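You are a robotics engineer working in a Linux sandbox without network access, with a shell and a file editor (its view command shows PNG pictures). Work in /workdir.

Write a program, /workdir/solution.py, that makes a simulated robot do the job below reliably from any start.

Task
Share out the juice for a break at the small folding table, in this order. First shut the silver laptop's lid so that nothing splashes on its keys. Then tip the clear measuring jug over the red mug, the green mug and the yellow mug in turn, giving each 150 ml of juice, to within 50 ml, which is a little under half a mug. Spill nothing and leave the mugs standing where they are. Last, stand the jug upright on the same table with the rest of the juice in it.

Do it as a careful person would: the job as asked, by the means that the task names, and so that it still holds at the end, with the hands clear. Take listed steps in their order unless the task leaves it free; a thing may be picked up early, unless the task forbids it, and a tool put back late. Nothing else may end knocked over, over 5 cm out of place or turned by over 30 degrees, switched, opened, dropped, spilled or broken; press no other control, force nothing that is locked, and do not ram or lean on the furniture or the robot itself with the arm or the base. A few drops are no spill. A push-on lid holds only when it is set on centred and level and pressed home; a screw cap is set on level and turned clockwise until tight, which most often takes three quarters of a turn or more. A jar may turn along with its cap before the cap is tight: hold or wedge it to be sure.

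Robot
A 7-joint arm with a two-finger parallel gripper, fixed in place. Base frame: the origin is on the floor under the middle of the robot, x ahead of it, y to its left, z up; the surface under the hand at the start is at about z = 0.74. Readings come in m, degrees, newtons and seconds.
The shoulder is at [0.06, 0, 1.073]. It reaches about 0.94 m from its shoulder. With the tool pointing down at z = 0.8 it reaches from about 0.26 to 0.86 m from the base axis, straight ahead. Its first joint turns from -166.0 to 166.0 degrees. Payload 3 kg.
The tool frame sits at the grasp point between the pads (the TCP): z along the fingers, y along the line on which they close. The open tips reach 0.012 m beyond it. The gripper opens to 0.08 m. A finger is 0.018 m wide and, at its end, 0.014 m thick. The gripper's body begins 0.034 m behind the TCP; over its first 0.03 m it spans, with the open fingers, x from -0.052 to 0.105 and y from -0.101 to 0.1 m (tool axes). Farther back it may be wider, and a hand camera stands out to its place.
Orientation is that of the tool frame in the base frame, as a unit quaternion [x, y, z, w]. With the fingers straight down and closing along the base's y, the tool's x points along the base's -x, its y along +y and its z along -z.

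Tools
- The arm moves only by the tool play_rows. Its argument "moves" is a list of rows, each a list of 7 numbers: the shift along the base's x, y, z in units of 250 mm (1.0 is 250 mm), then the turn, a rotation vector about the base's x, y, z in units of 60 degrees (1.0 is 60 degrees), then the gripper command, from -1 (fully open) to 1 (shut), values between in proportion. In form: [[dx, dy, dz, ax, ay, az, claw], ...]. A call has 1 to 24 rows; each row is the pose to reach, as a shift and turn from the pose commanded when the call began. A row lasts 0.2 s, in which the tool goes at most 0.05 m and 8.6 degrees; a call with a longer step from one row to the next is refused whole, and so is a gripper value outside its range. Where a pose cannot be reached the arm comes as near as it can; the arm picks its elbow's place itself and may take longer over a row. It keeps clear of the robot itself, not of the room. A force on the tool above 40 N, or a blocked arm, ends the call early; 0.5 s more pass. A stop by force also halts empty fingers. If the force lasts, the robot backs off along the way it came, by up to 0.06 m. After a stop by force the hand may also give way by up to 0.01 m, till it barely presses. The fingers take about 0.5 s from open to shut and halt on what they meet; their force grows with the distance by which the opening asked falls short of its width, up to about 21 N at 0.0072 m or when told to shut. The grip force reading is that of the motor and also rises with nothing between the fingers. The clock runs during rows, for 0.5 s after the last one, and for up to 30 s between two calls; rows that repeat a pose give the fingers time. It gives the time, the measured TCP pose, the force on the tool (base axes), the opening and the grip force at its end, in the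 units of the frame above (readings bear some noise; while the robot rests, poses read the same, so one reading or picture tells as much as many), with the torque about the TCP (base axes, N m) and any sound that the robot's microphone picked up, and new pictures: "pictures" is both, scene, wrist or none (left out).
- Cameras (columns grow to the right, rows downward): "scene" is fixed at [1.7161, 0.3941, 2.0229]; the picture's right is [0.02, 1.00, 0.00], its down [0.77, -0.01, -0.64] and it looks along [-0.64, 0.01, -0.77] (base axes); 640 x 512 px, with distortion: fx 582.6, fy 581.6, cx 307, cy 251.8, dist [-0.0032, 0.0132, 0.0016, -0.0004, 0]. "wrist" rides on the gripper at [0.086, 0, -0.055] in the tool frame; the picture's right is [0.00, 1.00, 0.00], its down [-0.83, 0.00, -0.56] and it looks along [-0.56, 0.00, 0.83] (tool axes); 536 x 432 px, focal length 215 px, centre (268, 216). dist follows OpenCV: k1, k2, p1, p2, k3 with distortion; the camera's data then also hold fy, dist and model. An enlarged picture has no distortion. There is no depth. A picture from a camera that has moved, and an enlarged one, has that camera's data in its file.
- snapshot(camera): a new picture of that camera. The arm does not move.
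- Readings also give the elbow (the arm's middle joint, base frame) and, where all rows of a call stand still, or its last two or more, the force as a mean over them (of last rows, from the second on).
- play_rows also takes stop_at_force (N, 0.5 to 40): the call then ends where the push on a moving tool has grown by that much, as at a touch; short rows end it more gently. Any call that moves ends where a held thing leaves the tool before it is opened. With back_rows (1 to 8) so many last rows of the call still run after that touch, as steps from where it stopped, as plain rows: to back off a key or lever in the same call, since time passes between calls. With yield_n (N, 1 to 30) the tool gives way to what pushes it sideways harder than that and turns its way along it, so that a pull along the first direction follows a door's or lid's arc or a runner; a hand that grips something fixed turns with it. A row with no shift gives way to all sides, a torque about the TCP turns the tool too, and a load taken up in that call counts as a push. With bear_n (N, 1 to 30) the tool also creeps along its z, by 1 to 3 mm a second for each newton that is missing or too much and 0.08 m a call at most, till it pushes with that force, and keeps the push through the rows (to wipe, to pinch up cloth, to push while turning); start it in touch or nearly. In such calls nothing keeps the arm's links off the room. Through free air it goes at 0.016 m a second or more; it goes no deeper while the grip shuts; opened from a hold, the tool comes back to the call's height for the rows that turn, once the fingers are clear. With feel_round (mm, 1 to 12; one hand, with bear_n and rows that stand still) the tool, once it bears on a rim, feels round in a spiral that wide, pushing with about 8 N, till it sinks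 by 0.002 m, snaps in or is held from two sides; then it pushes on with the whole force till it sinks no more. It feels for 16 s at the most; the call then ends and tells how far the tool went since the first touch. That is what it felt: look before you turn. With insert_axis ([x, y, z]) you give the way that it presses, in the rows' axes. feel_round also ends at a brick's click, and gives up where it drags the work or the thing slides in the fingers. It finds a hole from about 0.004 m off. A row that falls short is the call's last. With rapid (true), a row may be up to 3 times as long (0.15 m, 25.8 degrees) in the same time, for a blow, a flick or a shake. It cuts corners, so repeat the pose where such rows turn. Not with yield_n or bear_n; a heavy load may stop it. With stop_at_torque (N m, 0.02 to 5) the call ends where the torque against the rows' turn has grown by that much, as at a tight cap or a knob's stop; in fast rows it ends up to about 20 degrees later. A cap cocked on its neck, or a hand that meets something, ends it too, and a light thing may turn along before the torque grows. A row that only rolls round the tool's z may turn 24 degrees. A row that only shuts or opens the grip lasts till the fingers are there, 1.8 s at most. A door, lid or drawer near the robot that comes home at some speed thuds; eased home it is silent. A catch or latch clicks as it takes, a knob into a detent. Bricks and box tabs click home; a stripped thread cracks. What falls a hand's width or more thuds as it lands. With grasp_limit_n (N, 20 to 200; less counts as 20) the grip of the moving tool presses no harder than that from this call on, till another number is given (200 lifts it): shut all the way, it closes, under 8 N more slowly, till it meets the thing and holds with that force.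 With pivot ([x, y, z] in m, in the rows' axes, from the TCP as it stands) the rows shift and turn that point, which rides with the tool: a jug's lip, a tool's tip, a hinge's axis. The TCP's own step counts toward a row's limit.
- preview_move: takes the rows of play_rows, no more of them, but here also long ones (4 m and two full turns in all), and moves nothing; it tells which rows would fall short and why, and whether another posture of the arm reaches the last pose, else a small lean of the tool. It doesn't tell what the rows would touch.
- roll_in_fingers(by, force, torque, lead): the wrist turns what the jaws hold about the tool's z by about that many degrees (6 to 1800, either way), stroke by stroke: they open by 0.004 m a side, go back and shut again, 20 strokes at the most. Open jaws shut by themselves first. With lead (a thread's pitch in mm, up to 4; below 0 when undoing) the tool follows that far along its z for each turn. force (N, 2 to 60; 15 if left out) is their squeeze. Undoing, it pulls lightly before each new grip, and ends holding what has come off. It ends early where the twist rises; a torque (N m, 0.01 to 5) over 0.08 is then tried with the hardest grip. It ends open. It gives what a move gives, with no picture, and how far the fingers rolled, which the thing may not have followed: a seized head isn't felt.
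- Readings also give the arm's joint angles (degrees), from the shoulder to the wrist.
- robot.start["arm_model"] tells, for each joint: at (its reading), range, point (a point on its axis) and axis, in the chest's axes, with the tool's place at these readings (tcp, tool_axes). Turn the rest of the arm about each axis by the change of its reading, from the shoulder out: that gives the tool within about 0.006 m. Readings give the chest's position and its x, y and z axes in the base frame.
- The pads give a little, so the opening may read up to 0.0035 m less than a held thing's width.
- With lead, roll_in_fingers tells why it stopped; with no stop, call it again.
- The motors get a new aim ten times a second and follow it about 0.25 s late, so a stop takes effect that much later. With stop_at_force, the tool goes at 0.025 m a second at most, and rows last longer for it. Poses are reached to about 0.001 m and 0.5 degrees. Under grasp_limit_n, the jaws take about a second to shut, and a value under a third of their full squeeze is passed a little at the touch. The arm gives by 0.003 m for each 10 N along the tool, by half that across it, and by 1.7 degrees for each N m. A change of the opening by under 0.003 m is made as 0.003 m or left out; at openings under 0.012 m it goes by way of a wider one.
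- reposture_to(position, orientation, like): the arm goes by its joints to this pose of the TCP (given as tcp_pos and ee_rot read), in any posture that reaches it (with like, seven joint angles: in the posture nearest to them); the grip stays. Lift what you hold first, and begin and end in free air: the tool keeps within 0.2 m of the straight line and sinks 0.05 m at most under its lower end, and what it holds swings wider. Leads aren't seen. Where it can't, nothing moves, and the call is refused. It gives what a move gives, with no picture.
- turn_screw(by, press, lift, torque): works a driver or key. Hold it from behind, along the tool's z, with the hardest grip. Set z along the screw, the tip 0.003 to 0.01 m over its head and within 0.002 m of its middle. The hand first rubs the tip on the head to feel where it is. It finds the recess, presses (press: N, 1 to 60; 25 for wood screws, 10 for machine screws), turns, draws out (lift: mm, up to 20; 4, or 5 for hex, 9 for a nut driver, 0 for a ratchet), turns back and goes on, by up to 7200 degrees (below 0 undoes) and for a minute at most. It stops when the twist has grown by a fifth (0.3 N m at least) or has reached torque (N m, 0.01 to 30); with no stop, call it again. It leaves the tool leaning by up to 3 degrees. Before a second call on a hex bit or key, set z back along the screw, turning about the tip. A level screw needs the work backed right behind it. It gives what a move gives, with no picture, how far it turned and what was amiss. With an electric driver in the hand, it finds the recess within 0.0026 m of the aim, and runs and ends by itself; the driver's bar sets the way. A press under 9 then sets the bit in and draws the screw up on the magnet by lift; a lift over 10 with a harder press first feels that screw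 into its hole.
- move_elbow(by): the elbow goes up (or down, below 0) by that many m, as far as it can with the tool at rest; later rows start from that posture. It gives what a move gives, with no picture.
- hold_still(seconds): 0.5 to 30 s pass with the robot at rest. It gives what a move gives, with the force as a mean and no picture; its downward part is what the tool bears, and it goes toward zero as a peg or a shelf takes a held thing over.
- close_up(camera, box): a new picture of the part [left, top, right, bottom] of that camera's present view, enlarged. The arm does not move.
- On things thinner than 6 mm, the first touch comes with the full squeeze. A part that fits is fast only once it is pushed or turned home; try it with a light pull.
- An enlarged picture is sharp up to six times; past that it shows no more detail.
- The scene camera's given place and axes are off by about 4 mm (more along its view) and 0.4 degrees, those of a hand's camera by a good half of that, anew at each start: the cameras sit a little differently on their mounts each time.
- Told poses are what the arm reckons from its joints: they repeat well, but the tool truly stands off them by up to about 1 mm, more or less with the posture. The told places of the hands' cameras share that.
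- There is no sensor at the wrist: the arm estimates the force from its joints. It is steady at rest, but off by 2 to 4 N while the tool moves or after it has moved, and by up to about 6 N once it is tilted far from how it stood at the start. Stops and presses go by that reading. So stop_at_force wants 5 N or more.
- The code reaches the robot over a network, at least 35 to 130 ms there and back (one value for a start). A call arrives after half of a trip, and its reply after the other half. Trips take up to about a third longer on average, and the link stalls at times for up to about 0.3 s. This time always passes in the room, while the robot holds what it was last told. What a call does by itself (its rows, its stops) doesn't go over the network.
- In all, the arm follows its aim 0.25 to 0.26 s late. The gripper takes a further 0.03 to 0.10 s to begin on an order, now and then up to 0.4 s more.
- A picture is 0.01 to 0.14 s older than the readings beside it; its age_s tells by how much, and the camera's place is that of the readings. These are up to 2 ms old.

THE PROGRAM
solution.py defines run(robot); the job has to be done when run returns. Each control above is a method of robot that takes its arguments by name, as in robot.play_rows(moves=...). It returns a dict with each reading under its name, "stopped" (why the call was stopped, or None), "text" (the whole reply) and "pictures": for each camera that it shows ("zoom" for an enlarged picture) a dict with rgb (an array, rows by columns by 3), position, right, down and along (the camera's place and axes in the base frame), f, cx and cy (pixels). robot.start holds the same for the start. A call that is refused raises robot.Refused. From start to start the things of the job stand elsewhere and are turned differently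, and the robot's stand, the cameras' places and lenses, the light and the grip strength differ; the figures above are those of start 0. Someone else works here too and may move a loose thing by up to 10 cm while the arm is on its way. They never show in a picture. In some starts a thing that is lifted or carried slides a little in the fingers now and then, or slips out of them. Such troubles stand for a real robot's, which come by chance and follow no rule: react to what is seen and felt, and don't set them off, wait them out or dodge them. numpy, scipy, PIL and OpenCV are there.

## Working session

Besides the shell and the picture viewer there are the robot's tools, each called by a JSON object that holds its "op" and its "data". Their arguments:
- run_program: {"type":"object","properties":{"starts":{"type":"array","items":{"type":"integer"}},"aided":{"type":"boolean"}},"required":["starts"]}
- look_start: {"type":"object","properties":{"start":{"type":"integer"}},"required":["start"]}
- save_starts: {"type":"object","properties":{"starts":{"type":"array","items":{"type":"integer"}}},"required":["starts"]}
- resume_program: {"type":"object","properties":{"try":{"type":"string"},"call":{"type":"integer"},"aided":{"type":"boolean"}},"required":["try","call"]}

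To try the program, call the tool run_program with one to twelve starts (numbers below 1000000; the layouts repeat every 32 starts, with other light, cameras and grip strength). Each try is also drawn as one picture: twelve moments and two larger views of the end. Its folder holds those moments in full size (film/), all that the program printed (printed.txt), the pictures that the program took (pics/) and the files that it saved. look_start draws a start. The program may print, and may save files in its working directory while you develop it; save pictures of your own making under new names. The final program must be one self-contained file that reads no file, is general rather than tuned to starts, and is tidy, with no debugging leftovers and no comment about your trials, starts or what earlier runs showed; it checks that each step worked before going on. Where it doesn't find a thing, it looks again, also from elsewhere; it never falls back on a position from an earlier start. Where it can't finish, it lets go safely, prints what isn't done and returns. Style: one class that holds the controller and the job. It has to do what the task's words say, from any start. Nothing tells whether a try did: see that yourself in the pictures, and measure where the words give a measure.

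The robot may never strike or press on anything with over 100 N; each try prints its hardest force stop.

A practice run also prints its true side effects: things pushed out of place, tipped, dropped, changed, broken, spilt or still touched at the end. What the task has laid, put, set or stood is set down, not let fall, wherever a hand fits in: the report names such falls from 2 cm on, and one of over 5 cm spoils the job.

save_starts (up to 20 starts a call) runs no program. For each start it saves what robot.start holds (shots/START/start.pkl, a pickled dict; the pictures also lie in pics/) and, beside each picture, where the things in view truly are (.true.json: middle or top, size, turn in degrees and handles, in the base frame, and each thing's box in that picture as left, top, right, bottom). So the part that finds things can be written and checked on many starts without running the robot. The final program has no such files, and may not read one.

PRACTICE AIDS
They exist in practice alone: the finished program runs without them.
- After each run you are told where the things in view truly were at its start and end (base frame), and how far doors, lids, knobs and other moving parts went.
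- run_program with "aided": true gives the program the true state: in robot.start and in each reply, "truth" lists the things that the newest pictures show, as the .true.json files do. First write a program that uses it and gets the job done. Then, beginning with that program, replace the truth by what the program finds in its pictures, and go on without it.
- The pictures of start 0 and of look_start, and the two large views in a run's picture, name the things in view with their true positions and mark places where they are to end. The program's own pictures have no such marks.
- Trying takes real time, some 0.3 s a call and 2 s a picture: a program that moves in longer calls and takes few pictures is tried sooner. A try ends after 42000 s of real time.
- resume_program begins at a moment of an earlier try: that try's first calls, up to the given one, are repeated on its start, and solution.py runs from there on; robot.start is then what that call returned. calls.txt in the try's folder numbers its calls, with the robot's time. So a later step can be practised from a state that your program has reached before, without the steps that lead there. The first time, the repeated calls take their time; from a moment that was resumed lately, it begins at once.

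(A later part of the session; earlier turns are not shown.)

View /workdir/v/a.png

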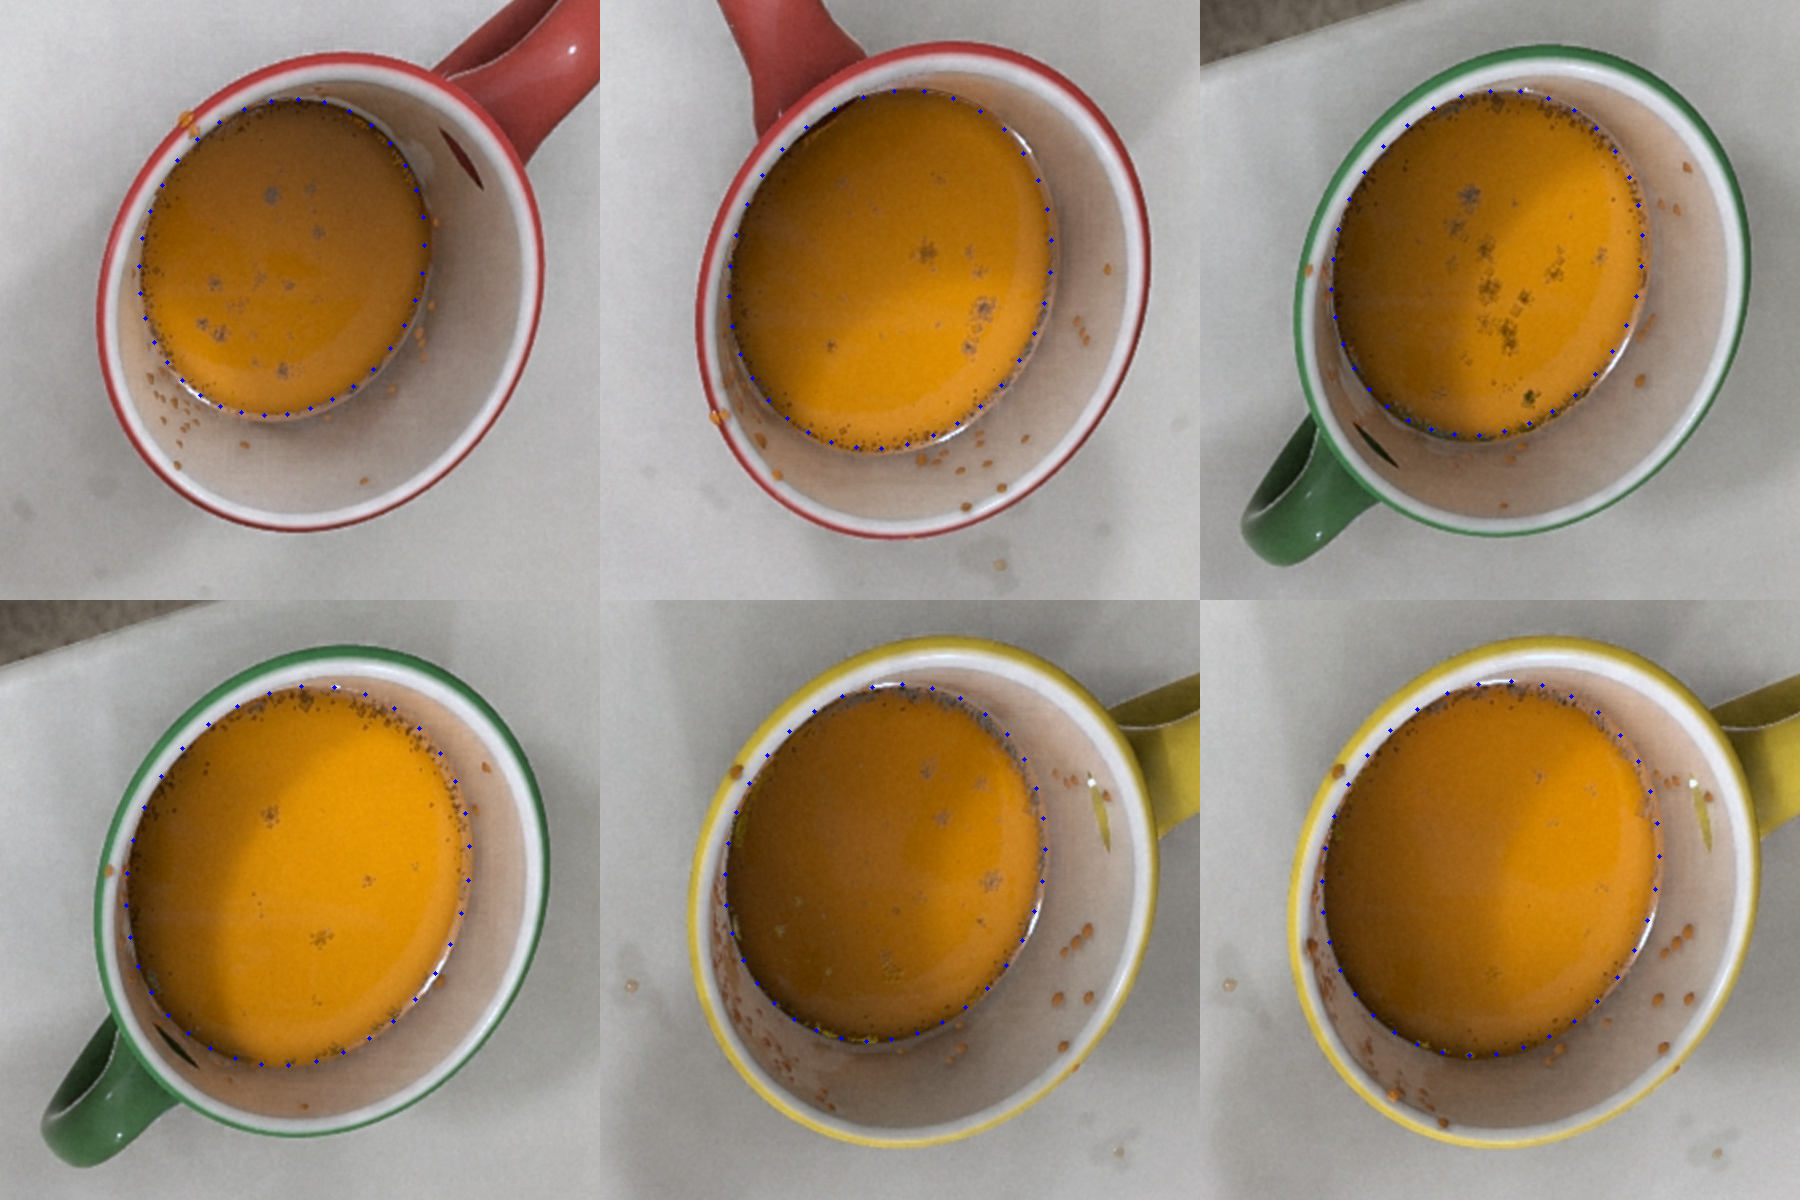

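```bash
cd /workdir && ls && wc -l src/*.py dev.py && cat build.py && cat src/a_head.py src/b_arm.py
```

```text
__pycache__
build.py
dev.py
lib.py
meas.py
pics
rect.py
runs
shots
solution.py
src
start0
t1.py
t10.py
t2.py
t3.py
t4.py
t5.py
t6.py
t7.py
t8.py
t9.py
t_plan.py
tools_sheet.py
v
  237 src/a_head.py
  217 src/b_arm.py
  420 src/c_see.py
   97 src/d_plan.py
  268 src/e_job.py
   81 dev.py
 1320 total
import sys
def source(parts=('a_head','b_arm','c_see','d_plan','e_job')): return ''.join(open(f'/workdir/src/{n}.py').read() for n in parts)
if __name__=='__main__':
    s=source()
    for extra in sys.argv[1:]: s+='\n\n'+open(extra).read()
    open('/workdir/solution.py','w').write(s)
"""Shut the laptop, pour 150 ml of juice into each mug and stand the jug back on the table.

Poses are 4 x 4 matrices in the base frame; lengths are in m, volumes in ml and angles in
radians, except for the jug's tilt, which is in degrees.

The jug is held from above with one finger inside its rim and the other outside its handle:
a pinch on the sides of the handle alone cannot bear the twist of a full jug.
"""
import itertools

import cv2
import numpy as np
from scipy.ndimage import gaussian_filter1d, map_coordinates
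from scipy.optimize import least_squares
from scipy.spatial import ConvexHull
from scipy.spatial.transform import Rotation

# The job.
MUGS = ("red", "green", "yellow")
SERVING, TOLERANCE = 150.0, 50.0
TOP_UP_BELOW = 120.0
TABLE_HEIGHT = 0.74

# Hue range (degrees), least saturation and least brightness of each colour.
COLOURS = {"red": (-15, 12, 0.38, 0.10), "green": (90, 155, 0.18, 0.06),
           "yellow": (40, 66, 0.42, 0.20), "juice": (19, 39, 0.19, 0.35),
           "juice in a mug": (17, 42, 0.5, 0.06)}

# A mug. Its glaze ends in a ring on top of the rim.
MUG_RADIUS, MUG_HEIGHT, MUG_GLAZE_RING = 0.039, 0.095, 0.0384
MUG_BORE, MUG_FLOOR = (0.0338, 0.036), 0.008
MUG_HANDLE_REACH, MUG_HANDLE_TOP = 0.078, 0.084

# The jug, in its own frame: origin under its middle, x towards the handle, z up.
JUG_HEIGHT, JUG_FLOOR, JUG_WALL = 0.145, 0.003, 0.0018
JUG_BORE, JUG_TAPER = 0.0483, 0.0665
SPOUT_REACH, SPOUT_FOOT = 0.012, 0.105
LIP = np.array([-0.070, 0.0, JUG_HEIGHT])
HANDLE_SPINE = np.array([[63, 133.4], [70, 133.4], [77, 133.4], [84, 132.4], [90.8, 128.4],
                         [95.3, 120.4], [96.1, 110], [95.7, 95], [95.3, 80], [94.8, 65],
                         [94.3, 50], [93.7, 35]]) / 1000
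HANDLE_HALF_WIDTH, HANDLE_HALF_DEPTH = 0.0118, 0.0057
GRIP_RADIUS, GRIP_WIDTH = 0.080, 0.0483
GRIP_SAG = np.radians(3.2)

# The laptop, in the frame of its hinge: x towards the user, y along the hinge.
LAPTOP_DEPTH, LAPTOP_HALF_WIDTH = 0.215, 0.155
HINGE_HEIGHT, LID_FACE = 0.013, 0.007
LAPTOP_HEIGHT = HINGE_HEIGHT + LID_FACE

# The hand as balls (x, y, z, radius) in the tool frame.
HAND = np.array([[0, y, -0.062, 0.03] for y in (-0.075, -0.04, 0, 0.04, 0.075)]
                + [[0, y, -0.085, 0.033] for y in (-0.07, 0.07)]
                + [[0.086, 0, -0.06, 0.025], [-0.04, 0, -0.07, 0.025],
                   [0, 0, -0.13, 0.055], [0, 0, -0.21, 0.06]])
# The straight edges of an open finger that the hand camera sees, as pairs of ends.
FINGER_EDGES = np.array([[[9, 39.6, 9.2], [9, 54.0, 9.2]], [[9, 54.0, 9.2], [9, 54.2, -5.9]],
                         [[9, 55.4, -6.6], [9, 66.1, -22.0]], [[9, 48.7, 8.7], [9, 48.9, -5.5]],
                         [[9, 39.7, -5.5], [9, 48.9, -5.5]], [[-9, 40.3, -5.3], [-9, 48.2, -5.3]],
                         [[-9, 48.0, -5.6], [-9, 55.1, -20.6]], [[9, 47.7, -6.3], [-9, 48.3, -5.4]]]) / 1000
FINGER_TIP, PALM_DEPTH, PALM_HALF_WIDTH = 0.012, 0.034, 0.02
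PALM_EDGE = np.array([0.02, 0, -0.036])  # hides all that lies behind it from the hand camera
OPEN, AJAR, SHUT = -1.0, -0.85, 1.0

# Motion: rows in a call, and the mean step of a row (m, radians) with and without the jug.
ROWS = 24
BRISK, GENTLE = (0.03, np.radians(5.3)), (0.02, np.radians(4.0))
ROOM_AROUND = 0.22

# Pouring: how far short of the brim the jug is tipped on its way in, how far past the brim it
# has to go for a brief pour (degrees), and the least height of its lip over the mug.
READY_MARGIN, TILT_BIAS, LEAST_DROP = 7.0, 1.0, 0.018
# The share of the pour's tilt in each row: up steadily, a short hold, and briskly back.
POUR_PROFILE = np.interp(np.arange(1, ROWS + 1), [0, 1, 11, 13, 19, 20, 22, 23],
                         [0, 0.05, 0.92, 1, 1, 0.8, 0.15, 0])

X, Y, UP = np.eye(3)


def unit(v):
    return v / (np.linalg.norm(v, axis=-1, keepdims=True) + 1e-12)


def heading(angle):
    """The level unit vector(s) at this angle from x."""
    return np.stack([np.cos(angle), np.sin(angle), np.zeros_like(angle)], -1)


ROUND = heading(np.radians(np.arange(0, 360, 5)))


def grid(*axes):
    """All combinations of these values, one a row."""
    return np.stack(np.meshgrid(*axes), -1).reshape(-1, len(axes))


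def bearing(v):
    return np.arctan2(v[..., 1], v[..., 0])


def wrap(angle):
    return (angle + np.pi) % (2 * np.pi) - np.pi


def ease(t):
    t = np.clip(t, 0.0, 1.0)
    return t * t * (3 - 2 * t)


def shift(v):
    """The pose(s) that shift by v."""
    v = np.asarray(v, float)
    pose = np.tile(np.eye(4), v.shape[:-1] + (1, 1))
    pose[..., :3, 3] = v
    return pose


def turn(axis, angle=1.0):
    """The pose(s) that turn by the rotation vector axis * angle."""
    v = np.asarray(angle, float)[..., None] * axis
    pose = shift(np.zeros_like(v))
    pose[..., :3, :3] = Rotation.from_rotvec(v.reshape(-1, 3)).as_matrix().reshape(v.shape + (3,))
    return pose


def twist(start, end):
    """The rotation vector(s), in base axes, from one pose to another."""
    m = end[..., :3, :3] @ start[..., :3, :3].swapaxes(-1, -2)
    return Rotation.from_matrix(m.reshape(-1, 3, 3)).as_rotvec().reshape(m.shape[:-1])


def between(start, end, part):
    """The pose(s) that lie this part of the way from one pose to another."""
    pose = turn(twist(start, end), part) @ start
    pose[..., :3, 3] = start[..., :3, 3] + np.asarray(part)[..., None] * (end - start)[..., :3, 3]
    return pose


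def place(pose, points):
    """Points (n, 3) of a frame, or of many frames, in base coordinates."""
    return points @ pose[..., :3, :3].swapaxes(-1, -2) + pose[..., None, :3, 3]


def hand_down(yaw):
    """The orientation with the fingers straight down and the tool's x at this bearing."""
    return turn(UP, yaw) @ turn(X, np.pi)


def jug_bore(z, azimuth=0.0):
    """The jug's inner radius at a height and an azimuth from the handle."""
    rise = np.clip((z - SPOUT_FOOT) / (JUG_HEIGHT - SPOUT_FOOT), 0, 1)
    spout = np.interp(np.abs(wrap(azimuth - np.pi)), np.radians([0, 4, 8, 14, 20, 28, 36, 44]),
                      [1, 0.95, 0.8, 0.54, 0.33, 0.14, 0.04, 0])
    return JUG_BORE + JUG_TAPER * z + SPOUT_REACH * rise ** 2 * spout


def cone_volume(r0, r1, height):
    return 1e6 * np.pi * height * (r0 * r0 + r0 * r1 + r1 * r1) / 3


def jug_volume(level):
    return cone_volume(jug_bore(JUG_FLOOR), jug_bore(level), level - JUG_FLOOR)


def mug_bore(z):
    return np.interp(z, (MUG_FLOOR, MUG_HEIGHT), MUG_BORE)


def mug_volume(level):
    return cone_volume(MUG_BORE[0], mug_bore(level), level - MUG_FLOOR)


def camera_axes(pic):
    return np.array([pic["right"], pic["down"], pic["along"]])


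def project(pic, points):
    """Pixel indices (column, row) of points; far outside for points behind the camera."""
    local = (points - pic["position"]) @ camera_axes(pic).T
    depth = np.maximum(local[..., 2], 1e-3)
    x, y = local[..., 0] / depth, local[..., 1] / depth
    if pic.get("dist") is not None:
        k1, k2, p1, p2, k3 = pic["dist"]
        r2 = np.minimum(x * x + y * y, 1.5)
        gain = 1 + r2 * (k1 + r2 * (k2 + r2 * k3))
        x, y = (x * gain + 2 * p1 * x * y + p2 * (r2 + 2 * x * x),
                y * gain + 2 * p2 * x * y + p1 * (r2 + 2 * y * y))
    return np.stack([pic["cx"] - 0.5 + pic["f"] * x,
                     pic["cy"] - 0.5 + pic.get("fy", pic["f"]) * y], -1)


def sample(image, pixels):
    """The image's values at these pixel indices, zero outside it."""
    return map_coordinates(image, [pixels[..., 1], pixels[..., 0]], order=1)


def within(pic, pixels, border=0):
    height, width = pic["rgb"].shape[:2]
    return ((pixels >= border) & (pixels <= [width - 1 - border, height - 1 - border])).all(-1)


class JuiceRound:
    """The controller and the job. A step that cannot be done raises RuntimeError."""

    def __init__(self, robot):
        self.robot = robot
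        self.reading = robot.start
        self.aim = self.measured_pose()
        self.claw = OPEN
        self.read_arm_model(robot.start)
        self.gains = {name: self.white_balance(pic)
                      for name, pic in robot.start["pictures"].items()}
        self.mount_error = np.zeros(3)
        told = self.carried(robot.start["pictures"]["wrist"], np.linalg.inv(self.aim))
        self.mount_error = self.fit_mount(self.developed(told, "wrist"))
        self.hand_camera = self.developed(told, "wrist")
        self.table = TABLE_HEIGHT
        self.places = {}         # thing -> the point on the table under its axis
        self.handles = {}        # thing -> the bearing of its handle, None if not seen
        self.on_table = [self.aim[:3, 3] * [1, 1, 0] + self.table * UP]  # points known to be on it
        self.laptop = None       # hinge x, y, yaw and the lid's angle
        self.hold = None         # the jug's pose in the tool frame while it is held
        self.juice = None        # what is in the jug
        self.tilt_bias = TILT_BIAS
        self.served = dict.fromkeys(MUGS, 0.0)
        self.done = set()

        z, azimuth = np.meshgrid(np.linspace(0, JUG_HEIGHT, 25),
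                                 np.radians([0, 40, 70, 95, 120, 145, 165, 180, 195, 215, 240,
                                             265, 290, 320]))
        radius = jug_bore(z, azimuth) + JUG_WALL
        self.jug_skin = (radius[..., None] * heading(azimuth) + z[..., None] * UP).reshape(-1, 3)
        self.jug_skin = np.r_[self.jug_skin, np.insert(HANDLE_SPINE, 1, 0, axis=1) + 0.006 * X]
        cells = np.mgrid[-0.071:0.06:0.002, -0.059:0.06:0.002, JUG_FLOOR + 0.001:JUG_HEIGHT:0.002]
        cells = cells.reshape(3, -1).T
        self.jug_cells = cells[np.hypot(*cells[:, :2].T) < jug_bore(cells[:, 2], bearing(cells))]

    # ------------------------------------------------------------------ the arm's model

    def read_arm_model(self, start):
        model = start["arm_model"]
        chest = shift(start["chest position"])
        chest[:3, :3] = np.array(start["chest axes"]).T
        tool = shift(model["tcp"])
        tool[:3, :3] = np.array(model["tool_axes"]).T
        self.model_tool = chest @ tool
        self.model_joints = np.radians(model["at"])
        self.joint_points = place(chest, np.array(model["point"]))
        self.joint_axes = unit(np.array(model["axis"]) @ chest[:3, :3].T)
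        self.joint_limits = np.radians(model["range"])
        self.joint_limits[3, 0] = max(self.joint_limits[3, 0], np.radians(36))  # a straight arm
        self.shoulder = self.joint_points[0] * [1, 1, 0]

    def joints(self):
        return np.radians(self.reading["joint angles"])

    def measured_pose(self):
        pose = shift(self.reading["tcp_pos"])
        pose[:3, :3] = Rotation.from_quat(self.reading["ee_rot"]).as_matrix()
        return pose

    def forward(self, joints):
        """Tool poses and Jacobians for postures (n, 7)."""
        frame = shift(np.zeros((len(joints), 3)))
        points, axes = [], []
        for i, (point, axis) in enumerate(zip(self.joint_points, self.joint_axes)):
            points.append(frame[:, :3, :3] @ point + frame[:, :3, 3])
            axes.append(frame[:, :3, :3] @ axis)
            step = turn(axis, joints[:, i] - self.model_joints[i])
            step[:, :3, 3] = point - step[:, :3, :3] @ point
            frame = frame @ step
        tool = frame @ self.model_tool
        points, axes = np.stack(points, 1), np.stack(axes, 1)
        linear = np.cross(axes, tool[:, None, :3, 3] - points)
        return tool, np.concatenate([linear, 0.3 * axes], -1).swapaxes(1, 2)

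    def solve(self, goals, joints, rounds):
        """Postures near the given ones for these tool poses, and how far they fall short."""
        low, high = self.joint_limits.T
        for left in range(rounds, -1, -1):
            tool, jac = self.forward(joints)
            sines = np.cross(tool[:, :3, :3], goals[:, :3, :3], axis=1).sum(-1) / 2
            error = np.concatenate([goals[:, :3, 3] - tool[:, :3, 3], 0.3 * sines], -1)
            if not left:
                return joints, np.linalg.norm(error, axis=-1)
            inverse = jac.swapaxes(1, 2) @ np.linalg.inv(jac @ jac.swapaxes(1, 2) + 2e-4 * np.eye(6))
            wish = 0.3 * (np.clip(joints, low + 0.3, high - 0.3) - joints)
            wish[:, 2] -= 0.15 * joints[:, 2]
            wish *= left > 1
            step = wish + (inverse @ (error[..., None] - jac @ wish[..., None]))[..., 0]
            step /= np.maximum(1, np.abs(step).max(-1, keepdims=True) / 0.3)
            joints = np.clip(joints + step, low, high)

    def posture_for(self, goals):
        """Elbow-up postures for tool poses that point roughly down."""
        joints = np.tile(np.radians([0.0, 20, 0, 105, 0, 55, 0]), (len(goals), 1))
        joints[:, 0] = bearing(goals[:, :3, 3] - self.shoulder)
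        roll = bearing(self.forward(joints)[0][:, :3, 0]) - bearing(goals[:, :3, 0])
        middle = self.joint_limits[6].mean()
        joints[:, 6] = middle + wrap(roll - middle)
        return self.solve(goals, joints, 12)[0]

    def strain(self, paths, joints):
        """How hard paths (n, m, 4, 4) are on the arm from these postures; inf if it cannot."""
        postures, short = [], []
        for goals in paths.swapaxes(0, 1):
            joints, error = self.solve(goals, joints, 4)
            postures.append(joints)
            short.append(error)
        postures = np.array(postures)
        room = np.minimum(postures - self.joint_limits[:, 0], self.joint_limits[:, 1] - postures)
        room = np.degrees(room.min(0))
        travel = np.abs(np.diff(postures, axis=0)).max(-1).sum(0)
        cost = 3 * (np.maximum(0, 1 - room / 30) ** 2).sum(-1) + 0.3 * travel
        return np.where((np.max(short, 0) < 0.002) & (room.min(-1) > 3), cost, np.inf)

    # ------------------------------------------------------------------ what is in the way

    def floor(self, points, margin, snug=None):
        """The height of whatever stands within a margin of these points.

        The body of the mug named by snug, which has just been measured, gets a smaller one.
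        """
        height = np.zeros(points.shape[:-1])

        def post(centre, radius, top):
            distance = np.hypot(points[..., 0] - centre[0], points[..., 1] - centre[1])
            height[(distance < radius) & (height < top)] = top

        for thing, foot in self.places.items():
            handle = self.handles.get(thing)
            if thing == "jug":
                if self.hold is None:
                    post(foot, HANDLE_SPINE[:, 0].max() + margin, JUG_HEIGHT)
                continue
            post(foot, MUG_RADIUS + (0.003 if thing == snug else margin), MUG_HEIGHT)
            if handle is None:
                post(foot, MUG_HANDLE_REACH + margin, MUG_HANDLE_TOP)
            else:
                for reach in (0.05, MUG_HANDLE_REACH - 0.01):
                    post(foot + reach * heading(handle), 0.01 + margin, MUG_HANDLE_TOP)
        return self.table + height

    def trespass(self, poses):
        """A cost for paths whose hand or jug leaves the room known to be free; inf if too far.

        That room is what lies near the things on the table and between them and the robot.
        """
        balls = HAND
        if self.hold is not None:
            ends = place(self.hold, np.array([[0, 0, 0.02], [0, 0, 0.125]]))
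            balls = np.r_[HAND, np.c_[ends, [0.06, 0.07]]]
        centres = place(poses, balls[:, :3])[..., :2]
        known = np.array([self.shoulder, *self.on_table, *self.places.values()])[:, :2]
        corners = known[ConvexHull(known, qhull_options="QJ").vertices]
        sides = np.roll(corners, -1, 0) - corners
        offsets = centres[..., None, :] - corners
        along = np.clip((offsets * sides).sum(-1) / ((sides * sides).sum(-1) + 1e-12), 0, 1)
        outside = (offsets[..., 0] * sides[:, 1] > offsets[..., 1] * sides[:, 0]).any(-1)
        beyond = np.linalg.norm(offsets - along[..., None] * sides, axis=-1).min(-1) * outside
        beyond = (beyond + balls[:, 3]).max((-1, -2))
        to_base = (np.linalg.norm(centres - self.shoulder[:2], axis=-1) - balls[:, 3]).min((-1, -2))
        cost = np.maximum(0, (beyond - 0.14) / 0.08) ** 2 + np.maximum(0, (0.22 - to_base) / 0.06) ** 2
        return np.where((beyond < ROOM_AROUND) & (to_base > 0.15), cost, np.inf)

    # ------------------------------------------------------------------ moving

    def rows_for(self, poses):
        moves = np.c_[(poses[:, :3, 3] - self.aim[:3, 3]) / 0.25,
                      np.degrees(twist(self.aim, poses)) / 60, np.full(len(poses), self.claw)]
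        return moves.tolist()

    def play(self, poses, **options):
        """Pass through these poses, one a row. Returns why the arm stopped early, or None."""
        for first in range(0, len(poses), ROWS):
            part = poses[first:first + ROWS]
            self.reading = self.robot.play_rows(moves=self.rows_for(part), **options)
            if self.reading["stopped"]:
                self.aim = self.measured_pose()
                return self.reading["stopped"]
            self.aim = part[-1]
        return None

    def glide(self, path, pace=None, **options):
        """Go through the poses of a path, starting and ending softly. Returns as play does."""
        pace = pace or (BRISK if self.hold is None else GENTLE)
        path = np.concatenate([[self.aim], np.reshape(path, (-1, 4, 4))])
        shifts, twists = np.diff(path[:, :3, 3], axis=0), twist(path[:-1], path[1:])
        rows = np.maximum(np.linalg.norm(shifts, axis=-1) / pace[0],
                          np.linalg.norm(twists, axis=-1) / pace[1]) + 1e-6
        marks = np.r_[0, np.cumsum(rows)]
        calls = int(np.ceil(marks[-1] / ROWS))
        count = max(3, int(np.ceil(marks[-1] / calls)))
        for call in range(calls):
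            at = (call + ease(np.arange(1, count + 1) / count)) / calls * marks[-1]
            index = np.clip(np.searchsorted(marks, at) - 1, 0, len(rows) - 1)
            poses = between(path[index], path[index + 1], (at - marks[index]) / rows[index])
            stopped = self.play(poses, **options)
            if stopped:
                return stopped
        return None

    def move(self, path, pace=None):
        """Glide through what should be free air."""
        stopped = self.glide(path, pace)
        if stopped:
            raise RuntimeError(f"the arm {stopped}")

    def grip(self, claw):
        self.claw = claw
        self.play(np.array([self.aim] * 2))

    def reachable(self, path):
        """The arm's own word on whether it can go through these poses from where it is."""
        picks = np.unique(np.linspace(0, len(path) - 1, ROWS).round().astype(int))
        try:
            answer = self.robot.preview_move(moves=self.rows_for(path[picks]))
        except self.robot.Refused:
            return False
        return "would fall short" not in answer

    def route(self, goal):
        """A path to the goal that swings round the base and winds the wrist the way it can go."""
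        t = np.linspace(0, 1, 17)[1:]
        start, end = self.aim[:3, 3] - self.shoulder, goal[:3, 3] - self.shoulder
        swing = wrap(bearing(end) - bearing(start))
        radius = np.hypot(*start[:2]) * (1 - t) + np.hypot(*end[:2]) * t
        track = self.shoulder + radius[:, None] * heading(bearing(start) + swing * t)
        track[:, 2] = start[2] + (end[2] - start[2]) * ease(2 * t - (end[2] < start[2]))
        yaw = wrap(bearing(goal[:3, 0]) - bearing(self.aim[:3, 0]))
        lean = twist(self.aim, turn(UP, -yaw) @ goal)
        paths = np.array([turn(UP, (yaw + laps * 2 * np.pi) * t) @ turn(lean, t) @ self.aim
                          for laps in (0, -np.sign(yaw))])
        paths[:, :, :3, 3] = track
        cost = self.strain(paths, np.array([self.joints()] * 2))
        return paths[cost.argmin()] if np.isfinite(cost.min()) else None

    def go_to_best(self, paths, cost):
        """Go to the start of the cheapest of these paths that the arm can follow; its index."""
        for index in np.argsort(cost)[:12]:
            if not np.isfinite(cost[index]):
                break
            route = self.route(paths[index, 0])
            if route is not None and self.reachable(np.concatenate([route[1::2], paths[index, 1:]])):
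                self.move(route)
                return index
        return None

    def effort(self, paths):
        """The cost of getting to the start of each path and following it."""
        joints = self.posture_for(paths[:, 0])
        travel = np.abs(joints - self.joints()).max(-1)
        return self.strain(paths, joints) + self.trespass(paths) + 0.25 * travel
```

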